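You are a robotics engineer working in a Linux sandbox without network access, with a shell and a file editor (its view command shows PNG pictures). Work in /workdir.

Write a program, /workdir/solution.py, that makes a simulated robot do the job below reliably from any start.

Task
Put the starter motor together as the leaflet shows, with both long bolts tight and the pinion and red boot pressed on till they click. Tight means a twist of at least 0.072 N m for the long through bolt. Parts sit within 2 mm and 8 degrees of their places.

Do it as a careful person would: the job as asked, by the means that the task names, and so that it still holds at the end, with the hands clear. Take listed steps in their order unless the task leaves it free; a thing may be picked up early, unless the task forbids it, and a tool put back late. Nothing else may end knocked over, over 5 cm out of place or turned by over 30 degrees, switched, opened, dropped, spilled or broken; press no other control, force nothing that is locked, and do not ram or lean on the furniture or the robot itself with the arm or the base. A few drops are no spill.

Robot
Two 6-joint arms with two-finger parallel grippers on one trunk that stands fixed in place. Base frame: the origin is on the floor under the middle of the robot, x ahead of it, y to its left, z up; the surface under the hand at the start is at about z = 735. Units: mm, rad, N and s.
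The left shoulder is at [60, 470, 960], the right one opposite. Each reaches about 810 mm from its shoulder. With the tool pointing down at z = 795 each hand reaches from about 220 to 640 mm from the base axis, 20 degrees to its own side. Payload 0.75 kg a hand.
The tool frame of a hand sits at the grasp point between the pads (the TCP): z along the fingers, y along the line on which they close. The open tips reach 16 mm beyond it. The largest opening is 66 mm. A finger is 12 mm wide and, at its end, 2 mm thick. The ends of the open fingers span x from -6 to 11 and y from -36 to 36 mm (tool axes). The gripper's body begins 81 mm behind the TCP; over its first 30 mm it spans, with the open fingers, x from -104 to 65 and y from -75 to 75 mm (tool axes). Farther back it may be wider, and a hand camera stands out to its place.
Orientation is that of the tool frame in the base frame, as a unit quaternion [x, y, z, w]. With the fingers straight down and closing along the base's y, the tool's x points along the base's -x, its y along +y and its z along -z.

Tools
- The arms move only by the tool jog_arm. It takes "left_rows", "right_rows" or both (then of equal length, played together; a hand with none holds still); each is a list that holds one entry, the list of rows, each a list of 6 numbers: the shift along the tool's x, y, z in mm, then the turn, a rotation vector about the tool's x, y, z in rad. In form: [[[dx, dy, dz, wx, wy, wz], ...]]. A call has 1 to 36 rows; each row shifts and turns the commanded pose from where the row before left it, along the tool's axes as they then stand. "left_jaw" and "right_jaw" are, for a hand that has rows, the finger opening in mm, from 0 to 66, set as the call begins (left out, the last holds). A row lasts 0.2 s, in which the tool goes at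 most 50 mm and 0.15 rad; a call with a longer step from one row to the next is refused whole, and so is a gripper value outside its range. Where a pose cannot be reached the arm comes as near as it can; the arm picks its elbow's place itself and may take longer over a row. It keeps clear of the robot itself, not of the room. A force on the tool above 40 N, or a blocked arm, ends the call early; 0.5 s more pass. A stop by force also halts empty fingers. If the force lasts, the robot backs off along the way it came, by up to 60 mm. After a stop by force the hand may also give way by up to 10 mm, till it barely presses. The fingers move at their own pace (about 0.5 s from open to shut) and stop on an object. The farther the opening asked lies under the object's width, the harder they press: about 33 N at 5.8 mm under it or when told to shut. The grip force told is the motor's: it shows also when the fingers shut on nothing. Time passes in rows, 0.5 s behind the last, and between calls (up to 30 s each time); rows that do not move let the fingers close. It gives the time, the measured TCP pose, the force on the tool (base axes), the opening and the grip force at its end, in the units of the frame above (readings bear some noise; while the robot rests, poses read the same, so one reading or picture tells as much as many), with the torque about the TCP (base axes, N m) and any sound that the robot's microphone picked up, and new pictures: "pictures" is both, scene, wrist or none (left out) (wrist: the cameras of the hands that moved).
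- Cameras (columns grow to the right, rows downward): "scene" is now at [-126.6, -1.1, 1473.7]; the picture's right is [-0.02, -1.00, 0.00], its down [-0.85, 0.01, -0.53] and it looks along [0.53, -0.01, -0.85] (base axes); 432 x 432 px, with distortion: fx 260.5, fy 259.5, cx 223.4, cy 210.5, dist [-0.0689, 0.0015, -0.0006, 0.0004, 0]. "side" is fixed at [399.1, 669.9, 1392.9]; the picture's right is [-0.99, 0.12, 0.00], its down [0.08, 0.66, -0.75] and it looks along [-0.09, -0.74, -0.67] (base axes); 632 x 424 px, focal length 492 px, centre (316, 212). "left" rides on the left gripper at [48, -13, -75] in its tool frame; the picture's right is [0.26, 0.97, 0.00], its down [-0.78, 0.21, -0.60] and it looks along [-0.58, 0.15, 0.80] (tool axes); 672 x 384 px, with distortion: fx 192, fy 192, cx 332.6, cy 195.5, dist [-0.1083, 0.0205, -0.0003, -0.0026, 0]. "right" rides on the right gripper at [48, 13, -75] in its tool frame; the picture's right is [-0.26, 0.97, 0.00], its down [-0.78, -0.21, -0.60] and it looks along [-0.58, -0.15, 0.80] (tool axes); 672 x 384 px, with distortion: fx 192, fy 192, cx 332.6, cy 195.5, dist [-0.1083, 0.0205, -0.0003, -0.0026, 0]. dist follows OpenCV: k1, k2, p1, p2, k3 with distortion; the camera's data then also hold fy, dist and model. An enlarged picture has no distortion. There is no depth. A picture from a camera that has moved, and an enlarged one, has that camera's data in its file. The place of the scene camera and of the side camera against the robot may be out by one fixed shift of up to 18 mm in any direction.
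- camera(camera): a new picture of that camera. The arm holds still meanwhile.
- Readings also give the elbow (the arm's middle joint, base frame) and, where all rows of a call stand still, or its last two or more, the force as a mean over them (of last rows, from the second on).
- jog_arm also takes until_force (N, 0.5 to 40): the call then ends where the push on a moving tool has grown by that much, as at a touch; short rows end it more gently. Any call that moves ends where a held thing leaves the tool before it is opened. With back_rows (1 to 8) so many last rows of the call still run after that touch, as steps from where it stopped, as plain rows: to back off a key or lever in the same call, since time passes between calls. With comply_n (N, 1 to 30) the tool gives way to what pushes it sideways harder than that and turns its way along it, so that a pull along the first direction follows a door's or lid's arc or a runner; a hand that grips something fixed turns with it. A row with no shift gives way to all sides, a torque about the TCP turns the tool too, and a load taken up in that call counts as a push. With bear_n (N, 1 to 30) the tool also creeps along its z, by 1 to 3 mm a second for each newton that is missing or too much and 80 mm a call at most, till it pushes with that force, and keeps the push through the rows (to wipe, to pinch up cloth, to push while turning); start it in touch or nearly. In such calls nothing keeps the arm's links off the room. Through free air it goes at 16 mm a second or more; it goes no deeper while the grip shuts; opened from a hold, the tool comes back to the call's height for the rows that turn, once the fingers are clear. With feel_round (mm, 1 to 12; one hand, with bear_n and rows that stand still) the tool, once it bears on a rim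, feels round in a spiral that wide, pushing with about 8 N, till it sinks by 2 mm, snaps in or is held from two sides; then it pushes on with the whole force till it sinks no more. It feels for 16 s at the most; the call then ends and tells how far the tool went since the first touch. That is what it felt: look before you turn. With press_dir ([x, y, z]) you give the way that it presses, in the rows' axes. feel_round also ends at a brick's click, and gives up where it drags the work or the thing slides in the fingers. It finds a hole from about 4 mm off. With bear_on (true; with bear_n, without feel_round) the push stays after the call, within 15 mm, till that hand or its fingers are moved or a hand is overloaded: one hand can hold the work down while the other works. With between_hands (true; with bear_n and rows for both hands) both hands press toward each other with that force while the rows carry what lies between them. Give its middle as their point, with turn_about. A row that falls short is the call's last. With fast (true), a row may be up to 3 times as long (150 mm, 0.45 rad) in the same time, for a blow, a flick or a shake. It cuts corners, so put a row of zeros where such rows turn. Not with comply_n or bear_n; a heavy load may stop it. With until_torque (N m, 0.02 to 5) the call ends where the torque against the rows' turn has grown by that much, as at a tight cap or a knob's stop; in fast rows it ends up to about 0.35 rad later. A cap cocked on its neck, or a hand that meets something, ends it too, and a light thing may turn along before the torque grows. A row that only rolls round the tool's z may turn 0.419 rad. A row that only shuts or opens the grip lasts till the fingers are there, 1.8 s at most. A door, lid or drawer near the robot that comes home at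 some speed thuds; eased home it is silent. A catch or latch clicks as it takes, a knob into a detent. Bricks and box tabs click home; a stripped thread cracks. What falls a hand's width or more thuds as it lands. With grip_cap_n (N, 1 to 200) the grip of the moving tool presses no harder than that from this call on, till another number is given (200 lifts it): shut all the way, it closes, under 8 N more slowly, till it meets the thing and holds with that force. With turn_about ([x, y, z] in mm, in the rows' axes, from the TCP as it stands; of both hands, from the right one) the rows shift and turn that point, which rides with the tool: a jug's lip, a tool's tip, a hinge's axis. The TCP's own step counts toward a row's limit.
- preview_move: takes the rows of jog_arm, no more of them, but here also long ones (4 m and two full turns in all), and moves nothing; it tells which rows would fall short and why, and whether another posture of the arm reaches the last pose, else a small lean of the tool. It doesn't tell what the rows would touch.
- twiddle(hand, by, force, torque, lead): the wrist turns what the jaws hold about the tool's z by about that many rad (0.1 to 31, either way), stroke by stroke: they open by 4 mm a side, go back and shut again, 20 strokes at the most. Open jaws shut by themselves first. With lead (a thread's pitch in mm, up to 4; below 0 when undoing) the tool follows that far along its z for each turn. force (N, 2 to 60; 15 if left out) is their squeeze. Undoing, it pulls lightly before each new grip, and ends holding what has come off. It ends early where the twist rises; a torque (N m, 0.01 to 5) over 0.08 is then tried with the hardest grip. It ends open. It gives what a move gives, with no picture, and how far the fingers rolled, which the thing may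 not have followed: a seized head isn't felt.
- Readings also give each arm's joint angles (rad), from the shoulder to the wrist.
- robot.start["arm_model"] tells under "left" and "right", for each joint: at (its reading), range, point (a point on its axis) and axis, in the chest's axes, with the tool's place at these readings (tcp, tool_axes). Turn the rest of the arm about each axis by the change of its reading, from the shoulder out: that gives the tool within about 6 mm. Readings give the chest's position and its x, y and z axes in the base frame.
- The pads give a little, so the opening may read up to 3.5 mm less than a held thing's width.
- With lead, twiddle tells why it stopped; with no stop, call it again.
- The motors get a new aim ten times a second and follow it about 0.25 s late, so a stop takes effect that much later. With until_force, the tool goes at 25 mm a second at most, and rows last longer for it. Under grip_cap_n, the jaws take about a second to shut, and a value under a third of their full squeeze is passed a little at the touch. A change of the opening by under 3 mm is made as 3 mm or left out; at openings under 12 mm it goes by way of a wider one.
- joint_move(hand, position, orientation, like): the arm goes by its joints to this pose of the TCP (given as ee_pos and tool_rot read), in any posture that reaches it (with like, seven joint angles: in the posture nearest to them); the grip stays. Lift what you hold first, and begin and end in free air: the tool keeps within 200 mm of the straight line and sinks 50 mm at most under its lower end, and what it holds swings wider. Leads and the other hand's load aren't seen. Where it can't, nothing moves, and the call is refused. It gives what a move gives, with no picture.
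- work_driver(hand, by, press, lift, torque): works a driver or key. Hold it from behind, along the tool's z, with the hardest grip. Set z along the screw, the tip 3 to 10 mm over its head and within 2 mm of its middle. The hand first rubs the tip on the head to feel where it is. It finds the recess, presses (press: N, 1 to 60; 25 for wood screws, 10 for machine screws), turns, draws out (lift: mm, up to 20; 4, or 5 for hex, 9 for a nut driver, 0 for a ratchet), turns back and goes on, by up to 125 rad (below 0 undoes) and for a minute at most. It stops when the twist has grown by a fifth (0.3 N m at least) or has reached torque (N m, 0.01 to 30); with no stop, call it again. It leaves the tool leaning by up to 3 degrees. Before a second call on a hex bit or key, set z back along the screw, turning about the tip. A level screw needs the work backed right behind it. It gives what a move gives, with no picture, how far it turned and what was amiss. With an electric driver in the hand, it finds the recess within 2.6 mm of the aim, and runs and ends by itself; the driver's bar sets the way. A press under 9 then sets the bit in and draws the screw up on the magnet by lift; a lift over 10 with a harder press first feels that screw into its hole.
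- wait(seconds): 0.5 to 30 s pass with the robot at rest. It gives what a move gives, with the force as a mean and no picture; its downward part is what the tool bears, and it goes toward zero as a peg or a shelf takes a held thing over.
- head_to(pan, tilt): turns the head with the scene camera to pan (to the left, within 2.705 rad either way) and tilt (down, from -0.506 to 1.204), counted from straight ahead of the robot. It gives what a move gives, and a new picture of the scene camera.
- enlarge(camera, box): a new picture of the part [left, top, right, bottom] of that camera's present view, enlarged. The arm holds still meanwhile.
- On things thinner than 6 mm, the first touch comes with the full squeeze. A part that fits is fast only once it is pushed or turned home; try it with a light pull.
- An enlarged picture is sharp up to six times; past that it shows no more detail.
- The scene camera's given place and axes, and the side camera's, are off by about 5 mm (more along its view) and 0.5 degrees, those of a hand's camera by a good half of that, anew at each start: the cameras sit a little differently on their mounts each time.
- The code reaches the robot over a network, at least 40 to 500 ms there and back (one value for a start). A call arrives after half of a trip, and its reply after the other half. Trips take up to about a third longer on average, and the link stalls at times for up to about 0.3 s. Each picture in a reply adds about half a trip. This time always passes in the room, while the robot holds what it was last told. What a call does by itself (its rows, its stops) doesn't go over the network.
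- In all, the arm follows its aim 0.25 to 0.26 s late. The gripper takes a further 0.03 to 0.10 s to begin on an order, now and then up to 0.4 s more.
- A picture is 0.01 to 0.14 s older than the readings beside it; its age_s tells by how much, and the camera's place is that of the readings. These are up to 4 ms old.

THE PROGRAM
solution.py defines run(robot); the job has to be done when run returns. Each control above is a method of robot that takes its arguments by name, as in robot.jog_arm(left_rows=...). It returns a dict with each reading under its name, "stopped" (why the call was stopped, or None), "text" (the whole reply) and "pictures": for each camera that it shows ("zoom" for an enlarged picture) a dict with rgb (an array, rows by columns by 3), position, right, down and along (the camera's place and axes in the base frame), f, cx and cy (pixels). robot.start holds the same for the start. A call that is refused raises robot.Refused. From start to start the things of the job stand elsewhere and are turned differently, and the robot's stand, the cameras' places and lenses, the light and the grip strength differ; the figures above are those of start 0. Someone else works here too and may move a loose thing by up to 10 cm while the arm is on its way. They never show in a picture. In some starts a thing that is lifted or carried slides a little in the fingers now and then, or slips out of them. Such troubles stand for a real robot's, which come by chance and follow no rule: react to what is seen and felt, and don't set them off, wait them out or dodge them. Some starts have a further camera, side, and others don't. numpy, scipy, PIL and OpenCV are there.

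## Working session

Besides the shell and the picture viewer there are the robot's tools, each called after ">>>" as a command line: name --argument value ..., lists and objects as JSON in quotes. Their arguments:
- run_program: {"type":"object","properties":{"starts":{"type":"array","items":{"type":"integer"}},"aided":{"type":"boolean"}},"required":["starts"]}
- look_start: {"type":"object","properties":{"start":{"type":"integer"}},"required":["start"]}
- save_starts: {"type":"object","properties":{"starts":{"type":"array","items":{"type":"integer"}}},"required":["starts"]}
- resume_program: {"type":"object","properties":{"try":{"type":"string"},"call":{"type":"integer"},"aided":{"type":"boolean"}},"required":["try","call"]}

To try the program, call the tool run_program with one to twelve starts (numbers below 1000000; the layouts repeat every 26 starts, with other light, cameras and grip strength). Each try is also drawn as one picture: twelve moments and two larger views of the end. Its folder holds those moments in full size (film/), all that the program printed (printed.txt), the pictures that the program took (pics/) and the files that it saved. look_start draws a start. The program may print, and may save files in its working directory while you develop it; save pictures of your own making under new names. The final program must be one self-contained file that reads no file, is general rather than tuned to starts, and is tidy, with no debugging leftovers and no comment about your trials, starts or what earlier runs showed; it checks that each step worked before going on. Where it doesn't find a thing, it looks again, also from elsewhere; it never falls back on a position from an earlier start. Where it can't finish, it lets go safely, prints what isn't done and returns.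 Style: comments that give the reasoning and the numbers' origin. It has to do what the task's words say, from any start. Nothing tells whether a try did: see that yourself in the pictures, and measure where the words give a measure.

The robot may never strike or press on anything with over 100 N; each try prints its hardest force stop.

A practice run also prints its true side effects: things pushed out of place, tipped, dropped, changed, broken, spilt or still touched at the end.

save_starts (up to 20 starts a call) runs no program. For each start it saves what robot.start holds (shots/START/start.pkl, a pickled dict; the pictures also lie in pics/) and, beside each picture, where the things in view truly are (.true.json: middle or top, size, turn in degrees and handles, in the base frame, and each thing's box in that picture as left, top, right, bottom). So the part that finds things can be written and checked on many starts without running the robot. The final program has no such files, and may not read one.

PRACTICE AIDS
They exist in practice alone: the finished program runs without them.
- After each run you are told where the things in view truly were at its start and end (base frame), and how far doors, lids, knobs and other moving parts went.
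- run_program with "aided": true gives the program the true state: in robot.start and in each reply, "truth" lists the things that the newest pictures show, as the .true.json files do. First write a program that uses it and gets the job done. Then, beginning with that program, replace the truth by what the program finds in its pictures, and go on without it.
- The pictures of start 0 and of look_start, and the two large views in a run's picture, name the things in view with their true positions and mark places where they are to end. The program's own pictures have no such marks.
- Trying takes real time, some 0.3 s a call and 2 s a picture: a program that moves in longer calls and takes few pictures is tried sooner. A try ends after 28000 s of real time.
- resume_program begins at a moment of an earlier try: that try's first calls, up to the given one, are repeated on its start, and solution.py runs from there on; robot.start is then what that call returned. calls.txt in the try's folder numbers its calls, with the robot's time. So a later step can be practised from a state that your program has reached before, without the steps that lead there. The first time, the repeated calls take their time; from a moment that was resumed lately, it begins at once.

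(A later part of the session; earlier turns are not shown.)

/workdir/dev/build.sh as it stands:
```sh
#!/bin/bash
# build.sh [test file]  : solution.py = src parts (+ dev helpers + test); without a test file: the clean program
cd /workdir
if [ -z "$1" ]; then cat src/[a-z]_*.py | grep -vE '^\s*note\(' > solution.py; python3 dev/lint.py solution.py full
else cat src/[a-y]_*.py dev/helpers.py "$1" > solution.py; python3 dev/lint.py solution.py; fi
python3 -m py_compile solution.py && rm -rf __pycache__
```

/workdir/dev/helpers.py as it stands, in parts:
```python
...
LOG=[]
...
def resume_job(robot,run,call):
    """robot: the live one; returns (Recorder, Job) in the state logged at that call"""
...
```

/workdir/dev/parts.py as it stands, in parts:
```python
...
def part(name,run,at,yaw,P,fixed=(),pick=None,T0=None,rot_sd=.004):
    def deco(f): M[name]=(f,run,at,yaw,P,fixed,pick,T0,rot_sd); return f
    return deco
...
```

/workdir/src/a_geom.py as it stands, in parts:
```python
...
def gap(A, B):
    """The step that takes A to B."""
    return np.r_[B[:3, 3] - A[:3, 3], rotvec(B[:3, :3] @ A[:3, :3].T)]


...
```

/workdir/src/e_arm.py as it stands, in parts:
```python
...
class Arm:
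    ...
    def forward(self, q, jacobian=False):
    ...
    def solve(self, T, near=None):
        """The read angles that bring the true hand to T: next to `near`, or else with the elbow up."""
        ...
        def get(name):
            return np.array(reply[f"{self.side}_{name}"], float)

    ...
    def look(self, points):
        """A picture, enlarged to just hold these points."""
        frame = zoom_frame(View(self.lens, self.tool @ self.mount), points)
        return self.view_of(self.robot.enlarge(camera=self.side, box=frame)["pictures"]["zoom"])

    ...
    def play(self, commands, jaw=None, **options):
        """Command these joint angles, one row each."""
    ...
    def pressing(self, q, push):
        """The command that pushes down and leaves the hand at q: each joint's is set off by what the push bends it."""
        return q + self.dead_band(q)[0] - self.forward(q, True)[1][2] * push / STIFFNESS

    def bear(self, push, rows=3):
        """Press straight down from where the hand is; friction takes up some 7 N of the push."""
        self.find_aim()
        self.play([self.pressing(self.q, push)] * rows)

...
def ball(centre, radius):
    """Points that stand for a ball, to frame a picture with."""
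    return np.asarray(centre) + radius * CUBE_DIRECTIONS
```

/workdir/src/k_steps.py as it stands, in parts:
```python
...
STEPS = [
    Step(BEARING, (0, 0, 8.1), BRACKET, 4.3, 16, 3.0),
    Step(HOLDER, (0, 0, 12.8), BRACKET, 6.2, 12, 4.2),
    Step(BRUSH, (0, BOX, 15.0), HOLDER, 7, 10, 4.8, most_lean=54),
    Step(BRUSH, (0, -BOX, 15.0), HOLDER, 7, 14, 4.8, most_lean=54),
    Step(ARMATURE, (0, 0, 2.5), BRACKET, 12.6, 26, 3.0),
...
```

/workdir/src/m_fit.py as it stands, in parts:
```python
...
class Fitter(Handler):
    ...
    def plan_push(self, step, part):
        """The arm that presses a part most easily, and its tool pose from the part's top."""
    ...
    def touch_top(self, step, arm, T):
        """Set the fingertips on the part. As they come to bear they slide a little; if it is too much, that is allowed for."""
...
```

```bash
cd /workdir && cat dev/x3.py | head -20; cat > dev/x4.py <<'EOF'
def run(robot):
    robot,job=resume_job(robot,'065_start163',1027)
    step=STEPS[-1]; part=job.room.parts[-1]
    arm,T=job.plan_push(step,part); other=[a for a in job.arms if a is not arm][0]
    job.touch_top(step,arm,T); start=arm.tool; B=job.bracket.T[:3,:3]; q0=arm.q.copy()
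    def show(tag):
        v=arm.look(ball(part.centre,22)); cv2.imwrite('p_%s.png'%tag,v.rgb[...,::-1])
        t=[t for t in LOG[-1].get('things',[]) if t[0] in('boot','bracket')]
        print(tag,gap(start,arm.tool)[:3]@B,arm.force@B,arm.clicked,t)
    show('0')
    for push in (14,21,32):
        arm.bear(push,6); show(str(push))
    base=arm.pressing(arm.q,34)
    for k,(x,y) in enumerate([(3,0),(6,0),(6,3),(3,5),(0,5),(0,0),(3,-4),(6,-4),(9,0)]):
        J=arm.forward(arm.q,True)[1]
        with contextlib.suppress(Stopped): arm.play([base+np.linalg.solve(J,np.r_[B@[x,y,0],0,0,0])]*4)
        show('s%d'%k)
        if arm.clicked: break
EOF
dev/build.sh dev/x4.py; grep -n "" runs/065_start163/calls.txt | sed -n '1025,1030p' | cut -c1-100
```

```text
def run(robot):
    robot,job=resume_job(robot,'047_start26',345)
    d=pickle.load(open('/workdir/runs/047_start26/log.pkl','rb'))
    now=robot._r.start; robot.n=358
    ring=job.hold.part; ring.T=job.hold.T; job.hold.arm.hold=None
    for a in job.arms: a.take(now); a.lose_aim()
    for p in job.room.parts: p.mishaps=[]
    robot.limit=robot.n+110
    try:
        job.carry_out(STEPS[5]); note('end'); print('DONE')
    except Trouble as e: print('GAVE UP',e)
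    except Exception as e: print(traceback.format_exc()[-700:])
    save(robot); print('cpu %.0f'%time.process_time())
1025:1025 1940.8 s jog_arm
1026:1026 1940.8 s enlarge
1027:1027 1943.1 s enlarge
1028:1028 1947.4 s jog_arm
1029:1029 1947.5 s enlarge
1030:1030 1951.6 s jog_arm
```

>>> resume_program --try "065_start163" --call 1027 --aided true

```text
start 163: the program ran to its end; ended at 1976 s after 28 calls; force stops 0; side effects: st boot is still touched; picture: runs/066_start163/film.png
truly, at the start (base frame, mm): starter end bracket middle [362.0, -30.0, 756.0], turned -90.0 degrees; ball bearing middle [305.0, 70.0, 756.0], turned -90.0 degrees; brown brush holder middle [305.0, 145.0, 758.0], turned -90.0 degrees; carbon brush middle [510.0, 66.0, 741.0], turned 131.0 degrees; carbon brush middle [419.0, 182.0, 751.0], turned -160.0 degrees; starter armature middle [398.0, 107.0, 795.0], turned 100.0 degrees; red seal ring middle [305.0, 225.0, 754.0], turned -90.0 degrees; black magnet housing middle [462.0, 241.0, 773.0], turned -157.0 degrees; brass shim middle [305.0, -125.0, 754.0], turned -90.0 degrees; starter nose cover middle [407.0, -127.0, 756.0], turned -160.0 degrees; long through bolt middle [435.0, -235.0, 782.0], turned -90.0 degrees; long through bolt middle [435.0, -285.0, 782.0], turned -90.0 degrees; steel pinion middle [488.0, -135.0, 747.0], turned 13.0 degrees; red terminal boot middle [493.0, -38.0, 742.0], turned -94.0 degrees; green cross screwdriver middle [230.0, -180.0, 760.0], turned -90.0 degrees; starter parts board middle [335.0, -30.0, 765.0], turned -90.0 degrees
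truly, at the end (base frame, mm): starter end bracket middle [368.0, -46.0, 757.0], turned -144.0 degrees; ball bearing middle [367.0, -45.0, 756.0], turned -164.0 degrees; brown brush holder middle [367.0, -45.0, 763.0], turned -142.0 degrees; carbon brush middle [355.0, -53.0, 766.0], turned 38.0 degrees; carbon brush middle [378.0, -35.0, 766.0], turned 38.0 degrees; starter armature middle [367.0, -45.0, 798.0], turned 29.0 degrees; red seal ring middle [367.0, -45.0, 757.0], turned -178.0 degrees; black magnet housing middle [367.0, -45.0, 787.0], turned 145.0 degrees; brass shim middle [366.0, -44.0, 813.0], turned -145.0 degrees; starter nose cover middle [367.0, -45.0, 822.0], turned -144.0 degrees; long through bolt middle [394.0, -24.0, 788.0], turned 105.0 degrees; long through bolt middle [339.0, -65.0, 788.0], turned 115.0 degrees; steel pinion middle [367.0, -45.0, 842.0], turned 137.0 degrees; red terminal boot middle [343.0, -12.0, 765.0], turned 44.0 degrees; starter parts board middle [335.0, -30.0, 765.0], turned -90.0 degrees; green cross screwdriver middle [230.0, -180.0, 760.0], turned -90.0 degrees
0 [0. 0. 0.] [-0.85  2.38  0.5 ] False [('bracket', [368.0, -46.0, 756.0], -144.0, 0), ('boot', [343.0, -12.0, 766.0], 44.0, 1)]
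14 [-0.31 -0.28 -0.42] [-2.57  4.99 13.69] False [('bracket', [368.0, -46.0, 756.0], -144.0, 0), ('boot', [342.0, -12.0, 766.0], 44.0, 2)]
21 [-0.61 -1.13 -1.01] [-0.97  1.65 18.4 ] False [('bracket', [368.0, -46.0, 756.0], -144.0, 0), ('boot', [342.0, -12.0, 766.0], 44.0, 6)]
32 [-0.45 -1.18 -1.12] [-2.45  4.08 31.79] False [('bracket', [368.0, -46.0, 757.0], -144.0, 0), ('boot', [342.0, -12.0, 766.0], 44.0, 6)]
s0 [-0.3  -1.27 -1.23] [-4.94  5.43 33.58] False [('bracket', [368.0, -46.0, 757.0], -144.0, 0), ('boot', [342.0, -12.0, 766.0], 45.0, 6)]
s1 [-0.18 -1.62 -1.33] [-5.88  6.51 32.48] False [('bracket', [368.0, -46.0, 756.0], -144.0, 0), ('boot', [342.0, -13.0, 766.0], 45.0, 6)]
s2 [-0.13 -1.53 -1.24] [-1.95 -1.78 29.19] False [('bracket', [368.0, -46.0, 756.0], -144.0, 0), ('boot', [342.0, -13.0, 766.0], 45.0, 6)]
s3 [-0.36 -0.73 -1.25] [ 1.32 -6.95 26.6 ] False [('bracket', [368.0, -46.0, 756.0], -144.0, 0), ('boot', [342.0, -12.0, 766.0], 44.0, 6)]
s4 [-1.01 -0.11 -1.24] [ 2.63 -7.69 27.61] False [('bracket', [368.0, -46.0, 756.0], -144.0, 0), ('boot', [343.0, -12.0, 766.0], 44.0, 5)]
s5 [ 0.17 -0.13 -1.53] [-3.54  7.13 32.69] True [('bracket', [368.0, -46.0, 757.0], -144.0, 0), ('boot', [343.0, -12.0, 765.0], 44.0, 1)]
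```

```bash
cd /workdir; ls; wc -l src/*; cat dev/build.sh
```

```text
bak
dev
pics
runs
shots
solution.py
src
start0
    84 src/a_geom.py
   187 src/b_shapes.py
   211 src/c_view.py
    39 src/d_hand.py
   331 src/e_arm.py
   149 src/f_parts.py
   164 src/g_room.py
    77 src/h_calibrate.py
   209 src/i_find.py
   204 src/j_plan.py
   276 src/k_steps.py
   138 src/l_hands.py
   325 src/m_fit.py
   316 src/n_job.py
    14 src/z_run.py
  2724 total
#!/bin/bash
# build.sh [test file]  : solution.py = src parts (+ dev helpers + test); without a test file: the clean program
cd /workdir
if [ -z "$1" ]; then cat src/[a-z]_*.py | grep -vE '^\s*note\(' > solution.py; python3 dev/lint.py solution.py full
else cat src/[a-y]_*.py dev/helpers.py "$1" > solution.py; python3 dev/lint.py solution.py; fi
python3 -m py_compile solution.py && rm -rf __pycache__
```

```bash
cd /workdir; cat src/m_fit.py
```

```text
# ---------------------------------------------------------------------------
# Putting a part into the motor
# ---------------------------------------------------------------------------

# A soft arm that presses down also slides away from its shoulder. So a part comes down a little short
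# of its hole and slides in. For each try: by how much short, and how far to the side (mm).
TRIES = [(1.1, 0), (1.1, 0), (0.3, 0), (1.9, 0), (1.1, 0.6), (1.1, -0.6), (0, 0), (1.1, 0), (2.5, 0), (0.7, 0)]
AWKWARD = 24  # a plan that costs more than this is weighed against a detour
ROUND_THE_RING = (((0, 0, 0.8), 57.2, None),)
# The fingertips press on the gear beside the hub, and astride the boot's dome, which that centres: their
# opening, their height over the seat, and how far from their middle the part's axis lies.
# Before they click, the pinion stands 0.7 mm proud and the boot 1.8 mm.
PRESS_POINTS = {PINION: (13, 10.9, 4), BOOT: (5, 19.8, 1.5)}
# A push fit takes up to 45 N, and the joints' friction takes up some 7 N more.
# The robot's own force limit ends the last of these pushes.
PUSHES = 14, 21, 27, 32, 36, 46, 52, 58


def askew(kind, seated):
    """Ways in which a part may sit badly: cocked on one edge, a brush tipped out of its
    box, or a bolt that hangs in the cover with its foot beside the hole."""
    pivot, lift = (Z * 62, 0) if kind is BOLT else (kind.middle, kind.radius)
    tilts = np.array({BOLT: [5], BRUSH: [10, 28, 46]}.get(kind, [8])) * DEG
    return [seated @ pose(pivot + Z * lift * math.sin(tilt), rot(rot(Z * a * DEG) @ X * tilt)) @ pose(-pivot)
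            for tilt in tilts for a in range(0, 360, 45)]


class Fitter(Handler):
    def guide(self, step):
        return next(p for p in self.fitted if p.kind is step.guide)

    def course(self, step, height):
        """The pose of a step's part at this height over its seat."""
        guide, seat = nearest_alike(step.guide, self.guide(step).in_motor, np.eye(4)), np.array(step.seat, float)
        # The guide's mouth may lie off its ideal place; armature and cover give way as the part goes down.
        mouth = (*seat[:2], ARMATURE.height if step.guide is ARMATURE else 0)
        off = apply(guide, mouth) - mouth
        share = min(max(height, 0) / step.mouth, 1) if step.guide in (ARMATURE, COVER) else 1
        turn = heading(guide) if step.guide is HOLDER else 0
        return self.bracket.T @ pose(seat + off * [share, share, 0] + Z * height) @ spin(turn)

    def on_motor(self, T):
        return T is not None and np.linalg.norm((T - self.bracket.T)[:2, 3]) < 52

    def aim(self, T):
        """The tool pose that puts the held part at T, or at what counts as T, with the least turn."""
        return self.hold.tool_for(nearest_alike(self.hold.part.kind, T, self.hold.uncanted))

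    def height(self, step):
        return apply(inv(self.bracket.T), self.hold.uncanted[:3, 3])[2] - step.seat[2]

    def wish(self, kind):
        """What a grasp has to allow at the seat of the next part of this kind: the arguments of `Planner.move`."""
        step = [s for s in STEPS if s.kind is kind][sum(p.kind is kind for p in self.fitted)]
        seat = up(step.release) @ self.bracket.T @ pose(step.seat)
        return look_alikes(kind, seat), step.clear + 9, step.most_lean, step.cant

    def shift(self, part, detour):
        note("detour", part.kind, cost=detour.cost, arm=detour.arm.side, lean=detour.grasp.lean)
        self.pick(part, detour)
        self.put_down(detour.target)

    def move_aside(self, part, near):
        """Lay a part down near a place, ready for its own turn. Returns whether there was a way."""
        self.locate(part)
        detour = Planner(self.room, self.arms, part).detour(near, *self.wish(part.kind))
        if detour:
            self.shift(part, detour)
        return bool(detour)

    def draw_nearer(self, part):
        """Nip a part whichever way a hand can, and set it down a little nearer. Returns whether there was a way."""
        nip = not self.on_motor(part.T) and Planner(self.room, self.arms, part).nip()
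        if not nip:
            return False
        arm, opening, T, end = nip
        note("nearer", part.kind, arm=arm.side, way=gap(T, end))
        self.use(arm)
        self.room.travel(arm, pose(standoff(T, part)) @ T, margin=12, jaw=opening)
        arm.go(T)
        arm.settle(T, Z * TIP, across=1, along=1, tries=5)
        arm.set_jaw(0, rows=6, grip_cap_n=SQUEEZE.get(part.kind, 200))
        # The robot ends the call if the part slips out; it is looked for afterwards in any case.
        with contextlib.suppress(Stopped):
            for P in (up(14) @ T, up(14) @ end, end):
                arm.go(P)
        arm.set_jaw(opening, grip_cap_n=200)
        part.T = pose(apply(end @ inv(T), part.centre) - part.centre) @ part.T
        self.room.lift_clear(arm)
        return True

    def fetch(self, part):
        """Take the part in a grasp that will do for its seat. If need be, it is first laid down
        another way, a taller neighbour is moved out of the hand's way, or it is drawn nearer."""
        for _ in range(5):
            if not self.on_motor(part.T):
                self.locate(part)
            planner, wish = Planner(self.room, self.arms, part), self.wish(part.kind)
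            plan = planner.move(part.T, *wish)
            detour = (not plan or plan.cost > AWKWARD) and planner.detour((part.centre + self.bracket.centre) / 2, *wish)
            if plan and not (detour and detour.cost + EXTRA_MOVE < plan.cost):
                note("plan", part.kind, cost=plan.cost, arm=plan.arm.side, lean=plan.grasp.lean)
                return self.pick(part, plan)
            if detour:
                self.shift(part, detour)
                continue
            ways = [(p, (p.centre - part.centre) * [1, 1, 0]) for p in self.room.parts
                    if p.in_motor is None and p.T is not None and p is not part]
            ways.sort(key=lambda way: np.linalg.norm(way[1]) - way[0].kind.height)
            if not any(self.move_aside(p, p.centre + 150 * unit(way)) for p, way in ways[:2]
                       if np.linalg.norm(way) < 40 + p.kind.height + p.kind.radius) and not self.draw_nearer(part):
                break
        raise Trouble(f"there is no way to take hold of the {part.kind.name}")

    def look_again(self, step, height):
        """See both the held part and the place at this height that it has to pass."""
        self.check_hold()
        self.sight_motor(self.hold.arm, self.course(step, height)[:3, 3], self.guide(step))

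    def insert(self, step):
        hold, arm = self.hold, self.hold.arm
        self.use(arm)
        for each in self.arms:
            each.clicked = False
        hold.cant, above = hold.grasp.cant(step.cant), self.course(step, step.clear + 15)
        self.room.travel(arm, arm.within_reach(hold.tool_for(nearest_alike(step.kind, above, hold.target))), CARRY_MARGIN)
        self.look_again(step, step.mouth)
        T = self.aim(self.course(step, step.release))
        if not np.isfinite(arm.strain(T)) or leeway(self.room, T, arm.width, self.room.cloud()) < -2:
            raise Trouble(f"the {step.kind.name} sits badly in the fingers")
        arm.go(self.aim(self.course(step, step.clear + 4)))
        if step.cant:
            return self.hover(step)
        outward, level = unit((hold.T[:3, 3] - arm.shoulder) * [1, 1, 0]), step.mouth
        for short, aside in TRIES:
            shift = pose(aside * np.cross(Z, outward) - short * outward)
            arm.go(self.aim(shift @ self.course(step, level + 4.5)))
            self.look_again(step, level)
            arm.settle(self.aim(shift @ self.course(step, level + 3)), hold.in_tool[:3, 3], across=0.5, along=1.3, tries=5)
            note("settled", step.kind, off=gap(shift @ self.course(step, level + 3), hold.T)[:3])
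            level = self.lower(step, shift @ self.course(step, level))
            if 1.5 < level < step.inside and step.kind is not BOOT:
                # Caught on a rim, it may have swung in the fingers instead of going down.
                self.check_hold()
                level = self.height(step)
                if angle_between(hold.T[:3, 2], Z) > 8 * DEG:
                    raise Trouble(f"the {step.kind.name} has tipped in the fingers")
            if level < step.inside:
                return
            if step.mouth + 0.6 < level < step.mouth + 4 and np.linalg.norm(hold.felt) < 2:
                hold.lies_lower(level - step.mouth - 0.2)
                level = self.height(step)
        raise Trouble(f"the {step.kind.name} does not go in")

    def lower(self, step, first):
        """Go down by way of the pose `first`, in short moves that keep the push under 8 N,
        until the part goes no farther. Returns the height reached."""
        arm = self.hold.arm
        way = arm.line(self.aim(first))
        while True:
            height = self.height(step)
            # A bolt that is well through the cover's ear has nothing to meet till its foot gets to the bracket's.
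            stride = 13 if step.kind is BOLT and 22 < height < step.mouth - 12 else 6.5
            arm.follow(way + arm.line(self.aim(self.course(step, max(height - stride, -3))), *way[-1:]), free=False)
            way = []
            note("lower", step.kind, h=self.height(step), off=gap(self.course(step, self.height(step)), self.hold.T)[:2], F=arm.force)
            if self.height(step) > height - (stride / 2 if stride > 10 else 0.8) or self.height(step) < 1:
                return self.height(step)
            if step.kind is BOLT and self.height(step) < 15 <= height:
                self.look_again(step, 0)
                arm.settle(self.aim(self.course(step, 6)), self.hold.in_tool[:3, 3], across=0.8, along=2.5, tries=4)

    def hover(self, step):
        """A finger inside the ring cannot pass the spigot: the ring is let go just above it."""
        hold, arm = self.hold, self.hold.arm
        for height in (step.mouth + 30, step.mouth + 7):
            arm.go(self.aim(self.course(step, height)))
            self.look_again(step, step.mouth)
        spigot = apply(self.bracket.T, BRACKET.cloud)
        for height in np.arange(step.mouth + 0.5, step.mouth + 7, 0.5):
            T = self.aim(self.course(step, height))
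            if self.room.clearance(T, fingers(arm.width), spigot) > 1.5:
                break
        arm.settle(T, apply(hold.in_tool, hold.grasp.point), across=0.4, along=0.7, tries=10)
        note("settled", step.kind, off=gap(self.course(step, height), hold.uncanted)[:3], h=height)

    def centre_ring(self, step, ring):
        """A ring that hangs on the spigot lies off centre, and by 3 mm off its outer side dips below the
        flange. One finger scoops that side up and in; then both close round the ring to just its width."""
        seat, cloud = self.course(step, 0), self.room.cloud([ring])
        off = (ring.centre - seat[:3, 3]) * [1, 1, 0]
        way, beyond = unit(off), np.clip(np.linalg.norm(off) - 2, 0, 4)
        across = np.cross(Z, way)

        def scoop(T):
            """T, shifted toward the ring and tipped about its far fingertip."""
            far_tip = T[:3, 3] + TIP * T[:3, 2] - 33 * way
            return pose(far_tip + beyond * way, rot(across * beyond / 66)) @ pose(-far_tip) @ T

        choices = [(arm.strain(seat @ g.T) + 25 * ((seat @ g.T)[:3, 1] @ across) ** 2 + g.lean / 5, arm, g)
                   for g in grasps(RING, ROUND_THE_RING) if g.lean <= 36 for arm in self.arms]
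        for cost, arm, grasp in sorted(choices, key=lambda choice: choice[0]):
            T = seat @ grasp.T
            if np.isfinite(cost) and all(leeway(self.room, up(1) @ P, 66, cloud) >= 0 for P in (T, scoop(T))):
                break
        else:
            raise Trouble("there is no way to get at the seal ring")
        self.use(arm)
        self.room.travel(arm, up(100) @ T, jaw=66)
        for height in (20, 9):
            self.sight_motor(arm, ring.centre)
            T = self.course(step, 0) @ grasp.T
            arm.go(up(height) @ scoop(T))
        if beyond > 0.5:
            arm.settle(scoop(T), Z * TIP, across=0.7, along=0.6, tries=8)
            arm.go(pose(Z * 0.5 - 2.5 * way) @ T, pace=2, free=False)
        arm.settle(T, Z * TIP, across=0.6, along=0.5, tries=8)
        note("centre", RING, off=gap(T, arm.tool), lean=grasp.lean, cost=cost, ring=off)
        for opening in (grasp.width, 66):
            # The robot ends the call when the ring drops away from the fingers.
            with contextlib.suppress(Stopped):
                arm.set_jaw(opening)
        self.room.lift_clear(arm)

    def plan_push(self, step, part):
        """The arm that presses a part most easily, and its tool pose from the part's top."""
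        opening, level, bearing = PRESS_POINTS[step.kind]
        cloud, top = self.room.cloud([part]), pose(self.course(step, level)[:3, 3])
        # The hand leans a little, so that it is known which end of the tips' edges bears; on the dome also sideways.
        leans = [(yaw, way * tilt, roll) for yaw in range(0, 360, 15) for way in (-1, 1) for tilt in (3, 8, 12, 17, 22, 28, 36)
                 for roll in ((0, -9, 9, -17, 17) if step.kind is BOOT else (0,))]
        poses = np.array([pose(axes=hand_axes(yaw * DEG, tilt * DEG, roll * DEG))
                          @ pose((-TIP_MIDDLE - bearing * np.sign(tilt), 0, -TIP)) for yaw, tilt, roll in leans])
        leaning = [(tilt / 8) ** 2 + (roll / 7) ** 2 for _, tilt, roll in leans]
        costs = np.array([arm.strain(top @ poses) + leaning + part.distrust(arm, poses) for arm in self.arms])
        best = np.inf, None, None
        for a, k in zip(*np.unravel_index(np.argsort(costs, axis=None), costs.shape)):
            if costs[a, k] >= best[0]:
                break
            # The robot keeps its command clear of itself, and a hard push's command lies some 45 mm lower.
            cost = costs[a, k] + max(0, 5 - off_platform(up(-45) @ top @ poses[k])) / 2
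            spare = leeway(self.room, up(-2) @ top @ poses[k], opening, cloud) if cost < best[0] else -1
            if spare >= 0 and cost + max(0, 3 - spare) < best[0]:
                best = cost + max(0, 3 - spare), self.arms[a], poses[k]
        if best[1] is None:
            raise Trouble(f"there is no way to get at the {step.kind.name}")
        note("plan", step.kind, cost=best[0], arm=best[1].side, lean=math.acos(-best[2][2, 2]) / DEG, roll=math.asin(best[2][2, 1]) / DEG)
        return best[1:]

    def touch_top(self, step, arm, T):
        """Set the fingertips on the part. As they come to bear they slide a little; if it is too much, that is allowed for."""
        (opening, level, _), slid = PRESS_POINTS[step.kind], np.zeros(3)
        self.use(arm)
        self.room.travel(arm, pose(self.course(step, level + 14)[:3, 3]) @ T, margin=12, jaw=opening)
        for height in (6, 2.5):
            self.sight_motor(arm, self.course(step, level)[:3, 3], self.guide(step))
            top = self.course(step, level)[:3, 3]
            arm.go(pose(top + Z * height) @ T)
        for _ in range(3):
            arm.settle(pose(top + 2.5 * Z - slid) @ T, Z * TIP, across=0.6, along=1, tries=8)
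            for _ in range(4):
                height = arm.tool[2, 3]
                arm.go(up(height - 3 - T[2, 3] - top[2]) @ pose(top - slid) @ T, free=False)
                note("touch", step.kind, off=gap(pose(top) @ T, arm.tool), F=arm.force)
                if arm.tool[2, 3] > height - 1.5:
                    break
            off = apply(arm.tool, Z * TIP) - apply(pose(top) @ T, Z * TIP)
            if math.hypot(*off[:2]) < 1.8:
                break
            slid += 0.7 * off * [1, 1, 0]
        if not -3.5 < off[2] < 4.5:
            raise Trouble(f"the top of the {step.kind.name} is not felt where it should be")

    @property
    def clicked(self):
        """Whether a click has been heard since the last part was brought to the motor."""
        return any(arm.clicked for arm in self.arms)

    def press(self, step, part):
        """Press harder and harder until it clicks."""
        arm, T = self.plan_push(step, part)
        self.touch_top(step, arm, T)
        start = arm.tool
        for push in PUSHES:
            with contextlib.suppress(Stopped):
                arm.bear(push, 6)
            note("press", step.kind, push=push, F=arm.force, z=arm.tool[2, 3])
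            # Fingers that stay on the part move by under 4 mm.
            if self.clicked or np.linalg.norm(gap(start, arm.tool)[:3]) > 4.5:
                break
        arm.bear(0)
        self.room.lift_clear(arm)
        if not self.clicked:
            part.mishaps.append((arm, T[:3, :3]))
            raise Trouble(f"the {step.kind.name} does not click")

    def inspect(self, step, part):
        """Whether a part has gone home; a second look, from elsewhere, has the last word.
        If it has not, it keeps the pose in which it is seen, or None."""
        kind, left = step.kind, part.T
        for yaw in (0, 60):
            part.T = nearest_alike(kind, self.course(step, 0), left)
            top = apply(part.T, Z * kind.height)
            near = [arm for arm in self.arms if not yaw and kind is not BOLT and np.linalg.norm(arm.tool[:3, 3] - top) < 70]
            arm = near[0] if near else self.look_at(top, 45, yaw, apply(part.T, Z * 4) if kind is BOLT else None)
            self.sight_motor(arm, part.centre)
            part.T = seated = nearest_alike(kind, self.course(step, 0), left)
            view, others = arm.look(self.frame(part, seated, 9)), self.surroundings(part)
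            # If its guide holds it sideways, its place in the picture tells its height.
            home = fit_edges(kind.solids, seated, [view], [0.4, 0.4, 2, 0.015, 0.015, 0.05], others, 8)
            guesses = [left] + askew(kind, seated) + [up(h) @ seated for h in (0, step.inside, step.mouth)]
            free = match(kind.solids, guesses, view, 4 + 0.3 * kind.radius, [3, 3, 2, 0.06, 0.06, 0.06], others, 4, 5.5)
            off, free_off = gap(seated, home.T), gap(seated, free.T)
            note("inspect", kind, view, home, off=off, free=free_off, free_share=free.share)
            elsewhere = np.abs(free_off[:3]).max() > 2 or np.linalg.norm(free_off[3:]) > 5 * DEG
            astray = off[2] > (3.5 if kind in PRESS_POINTS else 1.8) or math.hypot(*off[:2]) > 2.3
            if home.share > surely_seen(kind) - 0.03 and not astray and not (elsewhere and free.share > home.share + 0.08):
                found = inv(self.bracket.T) @ home.T
                part.T, part.in_motor = home.T, pose([*found[:2, 3], step.seat[2]]) @ spin(heading(found))
                return True
        # Once round the armature, the ring can be nowhere else.
        part.T = free.T if free.share > SEEN - 0.08 * (kind is RING) else None
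        return False
```

```bash
cd /workdir; cat src/n_job.py src/z_run.py
```

```text
# ---------------------------------------------------------------------------
# Turning the bolts with the fingers
# ---------------------------------------------------------------------------

EAR_TOP = 75.0  # the height of the cover's ears, on which the bolts' heads come down
BOLT_SEAT = EAR_TOP - 69.8  # the height of a bolt's foot then
HEAD_ROOM = 16  # the opening with which the fingers pass round a head, clear of the cover's boss
OVER_HEAD = 7  # the rise that takes the fingertips off a head
LEAD = 0.8 / (2 * math.pi)  # of an M5 thread, mm per rad
WOUND_BACK = -2.8  # rad; the wrist rolls by 3.05 either way


class Stroke(NamedTuple):
    off_axis: float  # how far from the wrist's axis the head is held
    height: float  # of the fingertips over the ear
    angle: float
    pace: float  # rad a row
    push: float  # N; without it the motor turns along with the bolt


# The fingertips end 1.5 mm behind the wrist's axis. A head that is held near that axis can be spun a
# long way; one that may slip is held farther in, and turned by less than the cross in it repeats.
SPIN = Stroke(1.2, 1.3, -2 * WOUND_BACK, 0.3, 14)
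NUDGE = Stroke(2.5, 0.6, 1.05, 0.05, 20)
WRING = Stroke(3, 0.6, 0.72, 0.01, 26)
# The wrist's torque reading is too coarse for a bolt this small, so the twist is told from the turn:
# fingers that squeeze with 33 N slip at about 0.09 N m, and a seated bolt gains 0.076 N m a rad.
# While they slip slowly, it creeps on by some 5 degrees a stroke.
TIGHT, SLIP_PER_N, TWIST_PER_RAD = 0.072, 0.09 / 33, 0.076


def cross_angle(view, T):
    """How the cross in the head of a bolt at T is turned, within a quarter turn. The eight edges
    on which its slots meet the cone tell the turn; the two circles of the head's top pin its middle."""
    inner, outer = np.array([0.68, 0.68, 71.9]), np.array([2.79, 0.68, 74])
    slots = [rot(Z * k * 90 * DEG) * [1, mirror, 1] for k in range(4) for mirror in (-1, 1)]
    spokes = np.array([rot(Z * k * math.pi / 16) @ X for k in range(32)])
    points = np.vstack([np.linspace(inner, outer, 21)[1::2] @ R.T for R in slots] + [r * spokes + 74 * Z for r in (2.86, 3.63)])
    tangents = np.vstack([[unit(R @ (outer - inner))] * 10 for R in slots] + [np.cross(Z, spokes)] * 2)
    return max(np.arange(0, 90, 1.5) * DEG,
               key=lambda angle: best_shift(view, *edge_pixels(view, T @ spin(angle), points, tangents), 16, 1, 1.0)[1])


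class Seat:
    """A hand's place over a bolt: the tool's axes, and where the hand has come to know the ear."""

    def __init__(self, bolt, arm, axes, ear):
        self.bolt, self.arm, self.axes, self.ear, self.squeeze = bolt, arm, axes, ear, 0


class Bolter(Fitter):
    def ear(self, bolt):
        return self.bracket.T @ pose((*bolt.in_motor[:2, 3], EAR_TOP))

    def sight_ear(self, bolt, views, level=None):
        """Where a bolt's ear is, from the motor's top alone. One view tells
        its height poorly, so that is then given as `level`."""
        top, ear = [p for p in self.fitted if p.kind in (COVER, BOLT)], self.ear(bolt)
        solids = [Placed(solid, inv(ear) @ p.T) for p in top for solid in p.kind.solids]
        ear[2, 3] = level or ear[2, 3]
        fit = fit_edges(solids, ear, views, [2, 2, 0.1 if level else 2, 0.01, 0.01, 0.02], self.room.bodies(top, ear[:3, 3]), 8)
        self.place_motor(fit.T @ inv(self.ear(bolt)) @ self.bracket.T)
        note("ear", BOLT, views[-1], z=bolt.in_motor[2, 3], top=fit.share, change=gap(ear, fit.T))
        return fit.T[:3, 3]

    def track(self, seat):
        """Each grip drags the motor by a millimetre or two."""
        view = self.sight_motor(seat.arm, self.ear(seat.bolt)[:3, 3])
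        seat.ear[:2] = self.sight_ear(seat.bolt, [view], seat.ear[2])[:2]

    def reach_over(self, bolt):
        """Bring the arm that stands upright most easily over a bolt, and wind its wrist back;
        on the way it sees the ear from three sides."""
        place = self.ear(bolt)[:3, 3]
        spots = [(arm, tilt, hand_axes(math.atan2(*(place - arm.shoulder)[1::-1]), tilt * DEG))
                 for arm in self.arms for tilt in range(0, 10, 2)]
        arm, _, axes = min(spots, key=lambda s: min(s[0].strain(pose(place, s[2]) @ up(-TIP)), 1e3) + 10 * s[1])
        self.use(arm)
        self.room.travel(arm, arm.within_reach(up(36) @ pose(place, axes) @ up(-TIP)), jaw=HEAD_ROOM)
        self.sight_motor(arm, place)
        arm.go(arm.within_reach(up(15) @ pose(self.ear(bolt)[:3, 3], axes) @ up(-TIP)))
        views = []
        for angle in (1.4, -0.7, WOUND_BACK):
            arm.roll(angle - arm.rolled)
            views.append(arm.look(ball(self.ear(bolt)[:3, 3], 36)))
        seat = Seat(bolt, arm, axes, self.sight_ear(bolt, views))
        self.track(seat)
        return seat

    def take_head(self, seat, stroke):
        # While the head stands high, the fingertips keep away from the cover, whose rim they could catch.
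        arm, height = seat.arm, max(stroke.height, seat.bolt.in_motor[2, 3] - BOLT_SEAT - 0.6)
        for _ in range(6):
            T = pose(seat.ear, seat.axes)
            T = T @ spin(heading(inv(T) @ arm.tool)) @ pose((-stroke.off_axis, 0, -TIP - height))
            if np.linalg.norm((T - arm.tool)[:2, 3]) > 3:
                # Level with the head, they would push it along.
                way = arm.line(up(T[2, 3] + OVER_HEAD - arm.tool[2, 3]) @ arm.tool)
                arm.follow(way + arm.line(up(OVER_HEAD) @ T, way[-1]))
            arm.settle(T, Z * TIP, across=0.6, along=0.45, tries=12)
            arm.set_jaw(0, rows=1, grip_cap_n=200)
            note("nip", BOLT, miss=apply(inv(T), apply(arm.tool, Z * TIP)) - Z * TIP, width=arm.width, h=seat.ear[2])
            # The head reads 7.3 to 8.2 mm: a wider grip is on the ear, a narrower one on the head's bevel.
            seat.ear[2] += 0.5 * (arm.width > 9.5) - 0.3 * (arm.width < 7.2)
            if 7 < arm.width <= 9.5:
                seat.squeeze = arm.squeeze
                return
            arm.set_jaw(HEAD_ROOM, rows=1)
            arm.go(up(2) @ T)
            self.track(seat)
        raise Trouble("the fingers miss the bolt's head")

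    def turn(self, seat, stroke):
        """One stroke with a fresh grip. Returns how far the fingers turned before they left the head."""
        arm, bolt = seat.arm, seat.bolt
        self.take_head(seat, stroke)
        arm.bear(stroke.push, 2)
        start = arm.rolled
        with contextlib.suppress(Stopped):
            arm.roll(stroke.angle, stroke.pace)
        rolled = arm.rolled - start
        bolt.in_motor[2, 3] = max(bolt.in_motor[2, 3] - rolled * LEAD, BOLT_SEAT)
        note("stroke", BOLT, twist=stroke.pace, ended=arm.reply["stopped"], turned=rolled, F=arm.force, width=arm.width, y=bolt.in_motor[1, 3])
        arm.bear(0, 2)
        arm.set_jaw(HEAD_ROOM, rows=1)
        # Short strokes go on from where the last one ended, so that they drag the motor round, not away.
        if arm.rolled + max(stroke.angle, NUDGE.angle) > -WOUND_BACK:
            arm.go(up(OVER_HEAD) @ arm.tool)
            arm.roll(WOUND_BACK - arm.rolled)
        self.track(seat)
        return rolled

    def run_down(self, seat):
        """Spin a bolt down to a tenth of a millimetre above its seat, going by the thread's lead."""
        for _ in range(14):
            left = (seat.bolt.in_motor[2, 3] - BOLT_SEAT - 0.1) / LEAD
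            if left < NUDGE.angle:
                return
            self.turn(seat, SPIN._replace(angle=left / math.ceil(left / SPIN.angle)))
        raise Trouble("a bolt cannot be spun")

    def draw_on(self, bolt):
        seat = self.reach_over(bolt)
        self.run_down(seat)
        self.room.lift_clear(seat.arm)

    def head_angle(self, seat):
        """How a bolt is turned in the motor, within a quarter turn."""
        T = pose(seat.bolt.T[:3, 3]) @ spin(heading(self.bracket.T))
        view = seat.arm.look(ball(apply(T, Z * BOLT.height), 8))
        head = match(BOLT.solids, [T], view, 1.5, [1, 1, 0.3, 0.002, 0.002, 0.002], self.surroundings(seat.bolt), start=4)
        angle = cross_angle(view, head.T)
        note("head", BOLT, view, head, angle=angle / DEG, change=gap(T, head.T))
        return angle

    def make_tight(self, bolt):
        """Turn a bolt till the fingers slip on it, and wring it on from there to well over the mark.
        A poor grip slips early, so the bolt has to resist four grips in a row, and all but stand in the last."""
        seat = self.reach_over(bolt)
        self.run_down(seat)
        angle = self.head_angle(seat)
        for _ in range(30):
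            stroke = WRING if bolt.crept else NUDGE
            rolled, before, angle = self.turn(seat, stroke), angle, self.head_angle(seat)
            turned = wrap(before - angle - NUDGE.angle / 2, 90 * DEG) + NUDGE.angle / 2
            if rolled > stroke.angle / 2:
                bolt.crept = [] if turned > 0.7 * rolled else bolt.crept + [turned]
            twist = 0.9 * SLIP_PER_N * seat.squeeze + TWIST_PER_RAD * sum(bolt.crept[1:])
            note("turned", BOLT, by=turned / DEG, twist=twist)
            # Weak fingers gain little by more strokes, and have to make do with a smaller margin.
            margin = 1.4 if len(bolt.crept) < 10 else 1.15
            if len(bolt.crept) >= 4 and turned < 12 * DEG and twist >= margin * TIGHT:
                return self.room.lift_clear(seat.arm)
        raise Trouble("a bolt does not get tight")


# ---------------------------------------------------------------------------
# The whole job
# ---------------------------------------------------------------------------

PATIENCE = 900  # s after which no further attempt at one step is begun
EASY_STRETCH = 570  # mm from shoulder to wrist; beyond it an upright hand comes to rest 2 mm off in height


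class Job(Bolter):
    @property
    def clock(self):
        return max(arm.reply["clock"] for arm in self.arms)

    def stretch(self, T):
        """How far an arm has to stretch to turn the farther bolt of a motor at T."""
        wrists = apply(T, [(0, y, EAR_TOP + HAND_LENGTH - TIP) for y in (-EAR, EAR)])
        return max(min(np.linalg.norm(wrist - arm.shoulder) for arm in self.arms) for wrist in wrists)

    def set_bracket(self):
        """A bracket that stands too far off for that is set up to 40 mm nearer."""
        bracket = self.bracket
        if bracket.in_motor is not None and self.stretch(bracket.T) < EASY_STRETCH:
            return
        bracket.in_motor = None
        self.locate(bracket)
        if self.home is None:
            self.home, cloud = upright(bracket.T), self.room.cloud([bracket])[:, :2]
            spots = [pose(rot(Z * a * DEG) @ X * d) @ self.home for a in range(120, 241, 15) for d in (10, 20, 30, 40)]
            # Hands work within some 85 mm of the motor's axis.
            spot = min(spots, key=lambda T: self.stretch(T) + max(85 - np.linalg.norm(cloud - T[:2, 3], axis=1).min(), 0))
            plan = Planner(self.room, self.arms, bracket).move(bracket.T, [spot])
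            if plan:
                note("plan", BRACKET, cost=plan.cost, arm=plan.arm.side, lean=plan.grasp.lean)
                self.pick(bracket, plan)
                self.put_down(spot)
                self.locate(bracket)
        bracket.T, bracket.in_motor = upright(bracket.T), np.eye(4)

    def fit_part(self, step, part):
        for _ in range(4):
            if not self.hold and self.on_motor(part.T):
                if self.inspect(step, part):
                    return
                if part.kind is RING and part.T is not None:
                    self.centre_ring(step, part)
                    continue
            try:
                if not self.hold:
                    self.fetch(part)
            except Missing:
                # It may be in the motor after all: the next attempt looks there first.
                part.T = self.course(step, 0) if part.T is None else part.T
                raise
            self.insert(step)
            self.let_go()
        raise Trouble(f"the {step.kind.name} does not sit in its place")

    def recover(self, trouble, put_back):
        """After a mishap: take the hands up out of the parts, and see what is still held."""
        hold = self.hold
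        if hold:
            hold.arm.set_jaw(0)
            if not hold.grasp.holds(hold.arm.width):
                hold.part.T = hold.T if hold.part is not self.bracket and self.on_motor(hold.T) else None
                hold.arm.hold = None
        for arm in self.arms:
            if arm.tool[2, 3] < BOARD_Z + 150:
                if not arm.hold:
                    arm.set_jaw(min(arm.width + 8, 66), grip_cap_n=200)
                self.room.lift_clear(arm)
        if isinstance(trouble, Lost):
            self.find_motor()
        # Only a grasp that was chosen for a seat in the motor is of further use.
        if self.hold and (put_back or hold.part is self.bracket or not self.on_motor(hold.target)):
            T = hold.source
            if hold.part is not self.bracket and self.on_motor(T):
                T = pose(Planner(self.room, self.arms, hold.part).free_spots(T[:3, 3])[0]) @ spin(heading(T))
            try:
                self.put_down(T)
            except Trouble:
                self.let_go()

    def persist(self, action, *arguments):
        """Do it, and after a mishap do it again; at every second one, what is held is put back and taken anew."""
        last, began = None, self.clock
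        for attempt in range(7):
            if self.clock > began + PATIENCE:
                break
            try:
                if last:
                    self.recover(last, attempt % 2 == 0)
                return action(*arguments)
            except Trouble as trouble:
                print(f"Setback: {trouble}.")
                note("trouble", None, why=str(trouble))
                last = trouble
        raise last

    def tighten(self):
        """The first bolt is only run down at first, so that the cover is drawn on evenly.
        Since one bolt may ease the other, the second is tried again at the end."""
        first, second = (p for p in self.fitted if p.kind is BOLT)
        # The bolts have lined the cover up.
        for part in (self.guide(STEPS[9]), first, second):
            x, y, z = part.in_motor[:3, 3]
            part.in_motor = pose((0, round(y / EAR) * EAR, z))
        self.persist(self.draw_on, first)
        for bolt in (second, first, second):
            self.persist(self.make_tight, bolt)

    def click_on(self, step, part):
        """Put a part on and press it home. A push that fails may knock it askew or off, so each attempt looks anew."""
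        part.in_motor = None
        self.fit_part(step, part)
        if not self.clicked:
            self.press(step, part)

    def carry_out(self, step):
        loose = [p for p in self.room.parts if p.kind is step.kind and p.in_motor is None]
        part = min(loose, key=lambda p: np.inf if p.T is None else -p.centre[1])
        self.persist(self.click_on if step.kind in PRESS_POINTS else self.fit_part, step, part)

    def tasks(self):
        """The job in the leaflet's order: (what is done, how)."""
        yield "finding the parts", self.get_ready
        yield "setting the end bracket", functools.partial(self.persist, self.set_bracket)
        for step in STEPS:
            if step.kind is PINION:
                yield "tightening the bolts", self.tighten
            yield f"fitting the {step.kind.name}", functools.partial(self.carry_out, step)

    def stand_back(self):
        """Put down what is still held, and take both hands away."""
        for action in (lambda: self.recover(None, True), lambda: self.use(None)):
            try:
                action()
            except Trouble as trouble:
                print(f"The hands may not be clear: {trouble}.")


def run(robot):
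    job = Job(robot)
    tasks = list(job.tasks())
    for index, (_, action) in enumerate(tasks):
        try:
            action()
        except (Trouble, robot.Refused) as trouble:
            print(f"Stopped, since {trouble}. Not done: {', '.join(what for what, _ in tasks[index:])}.")
            break
    else:
        print("The starter motor is put together.")
    job.stand_back()
```

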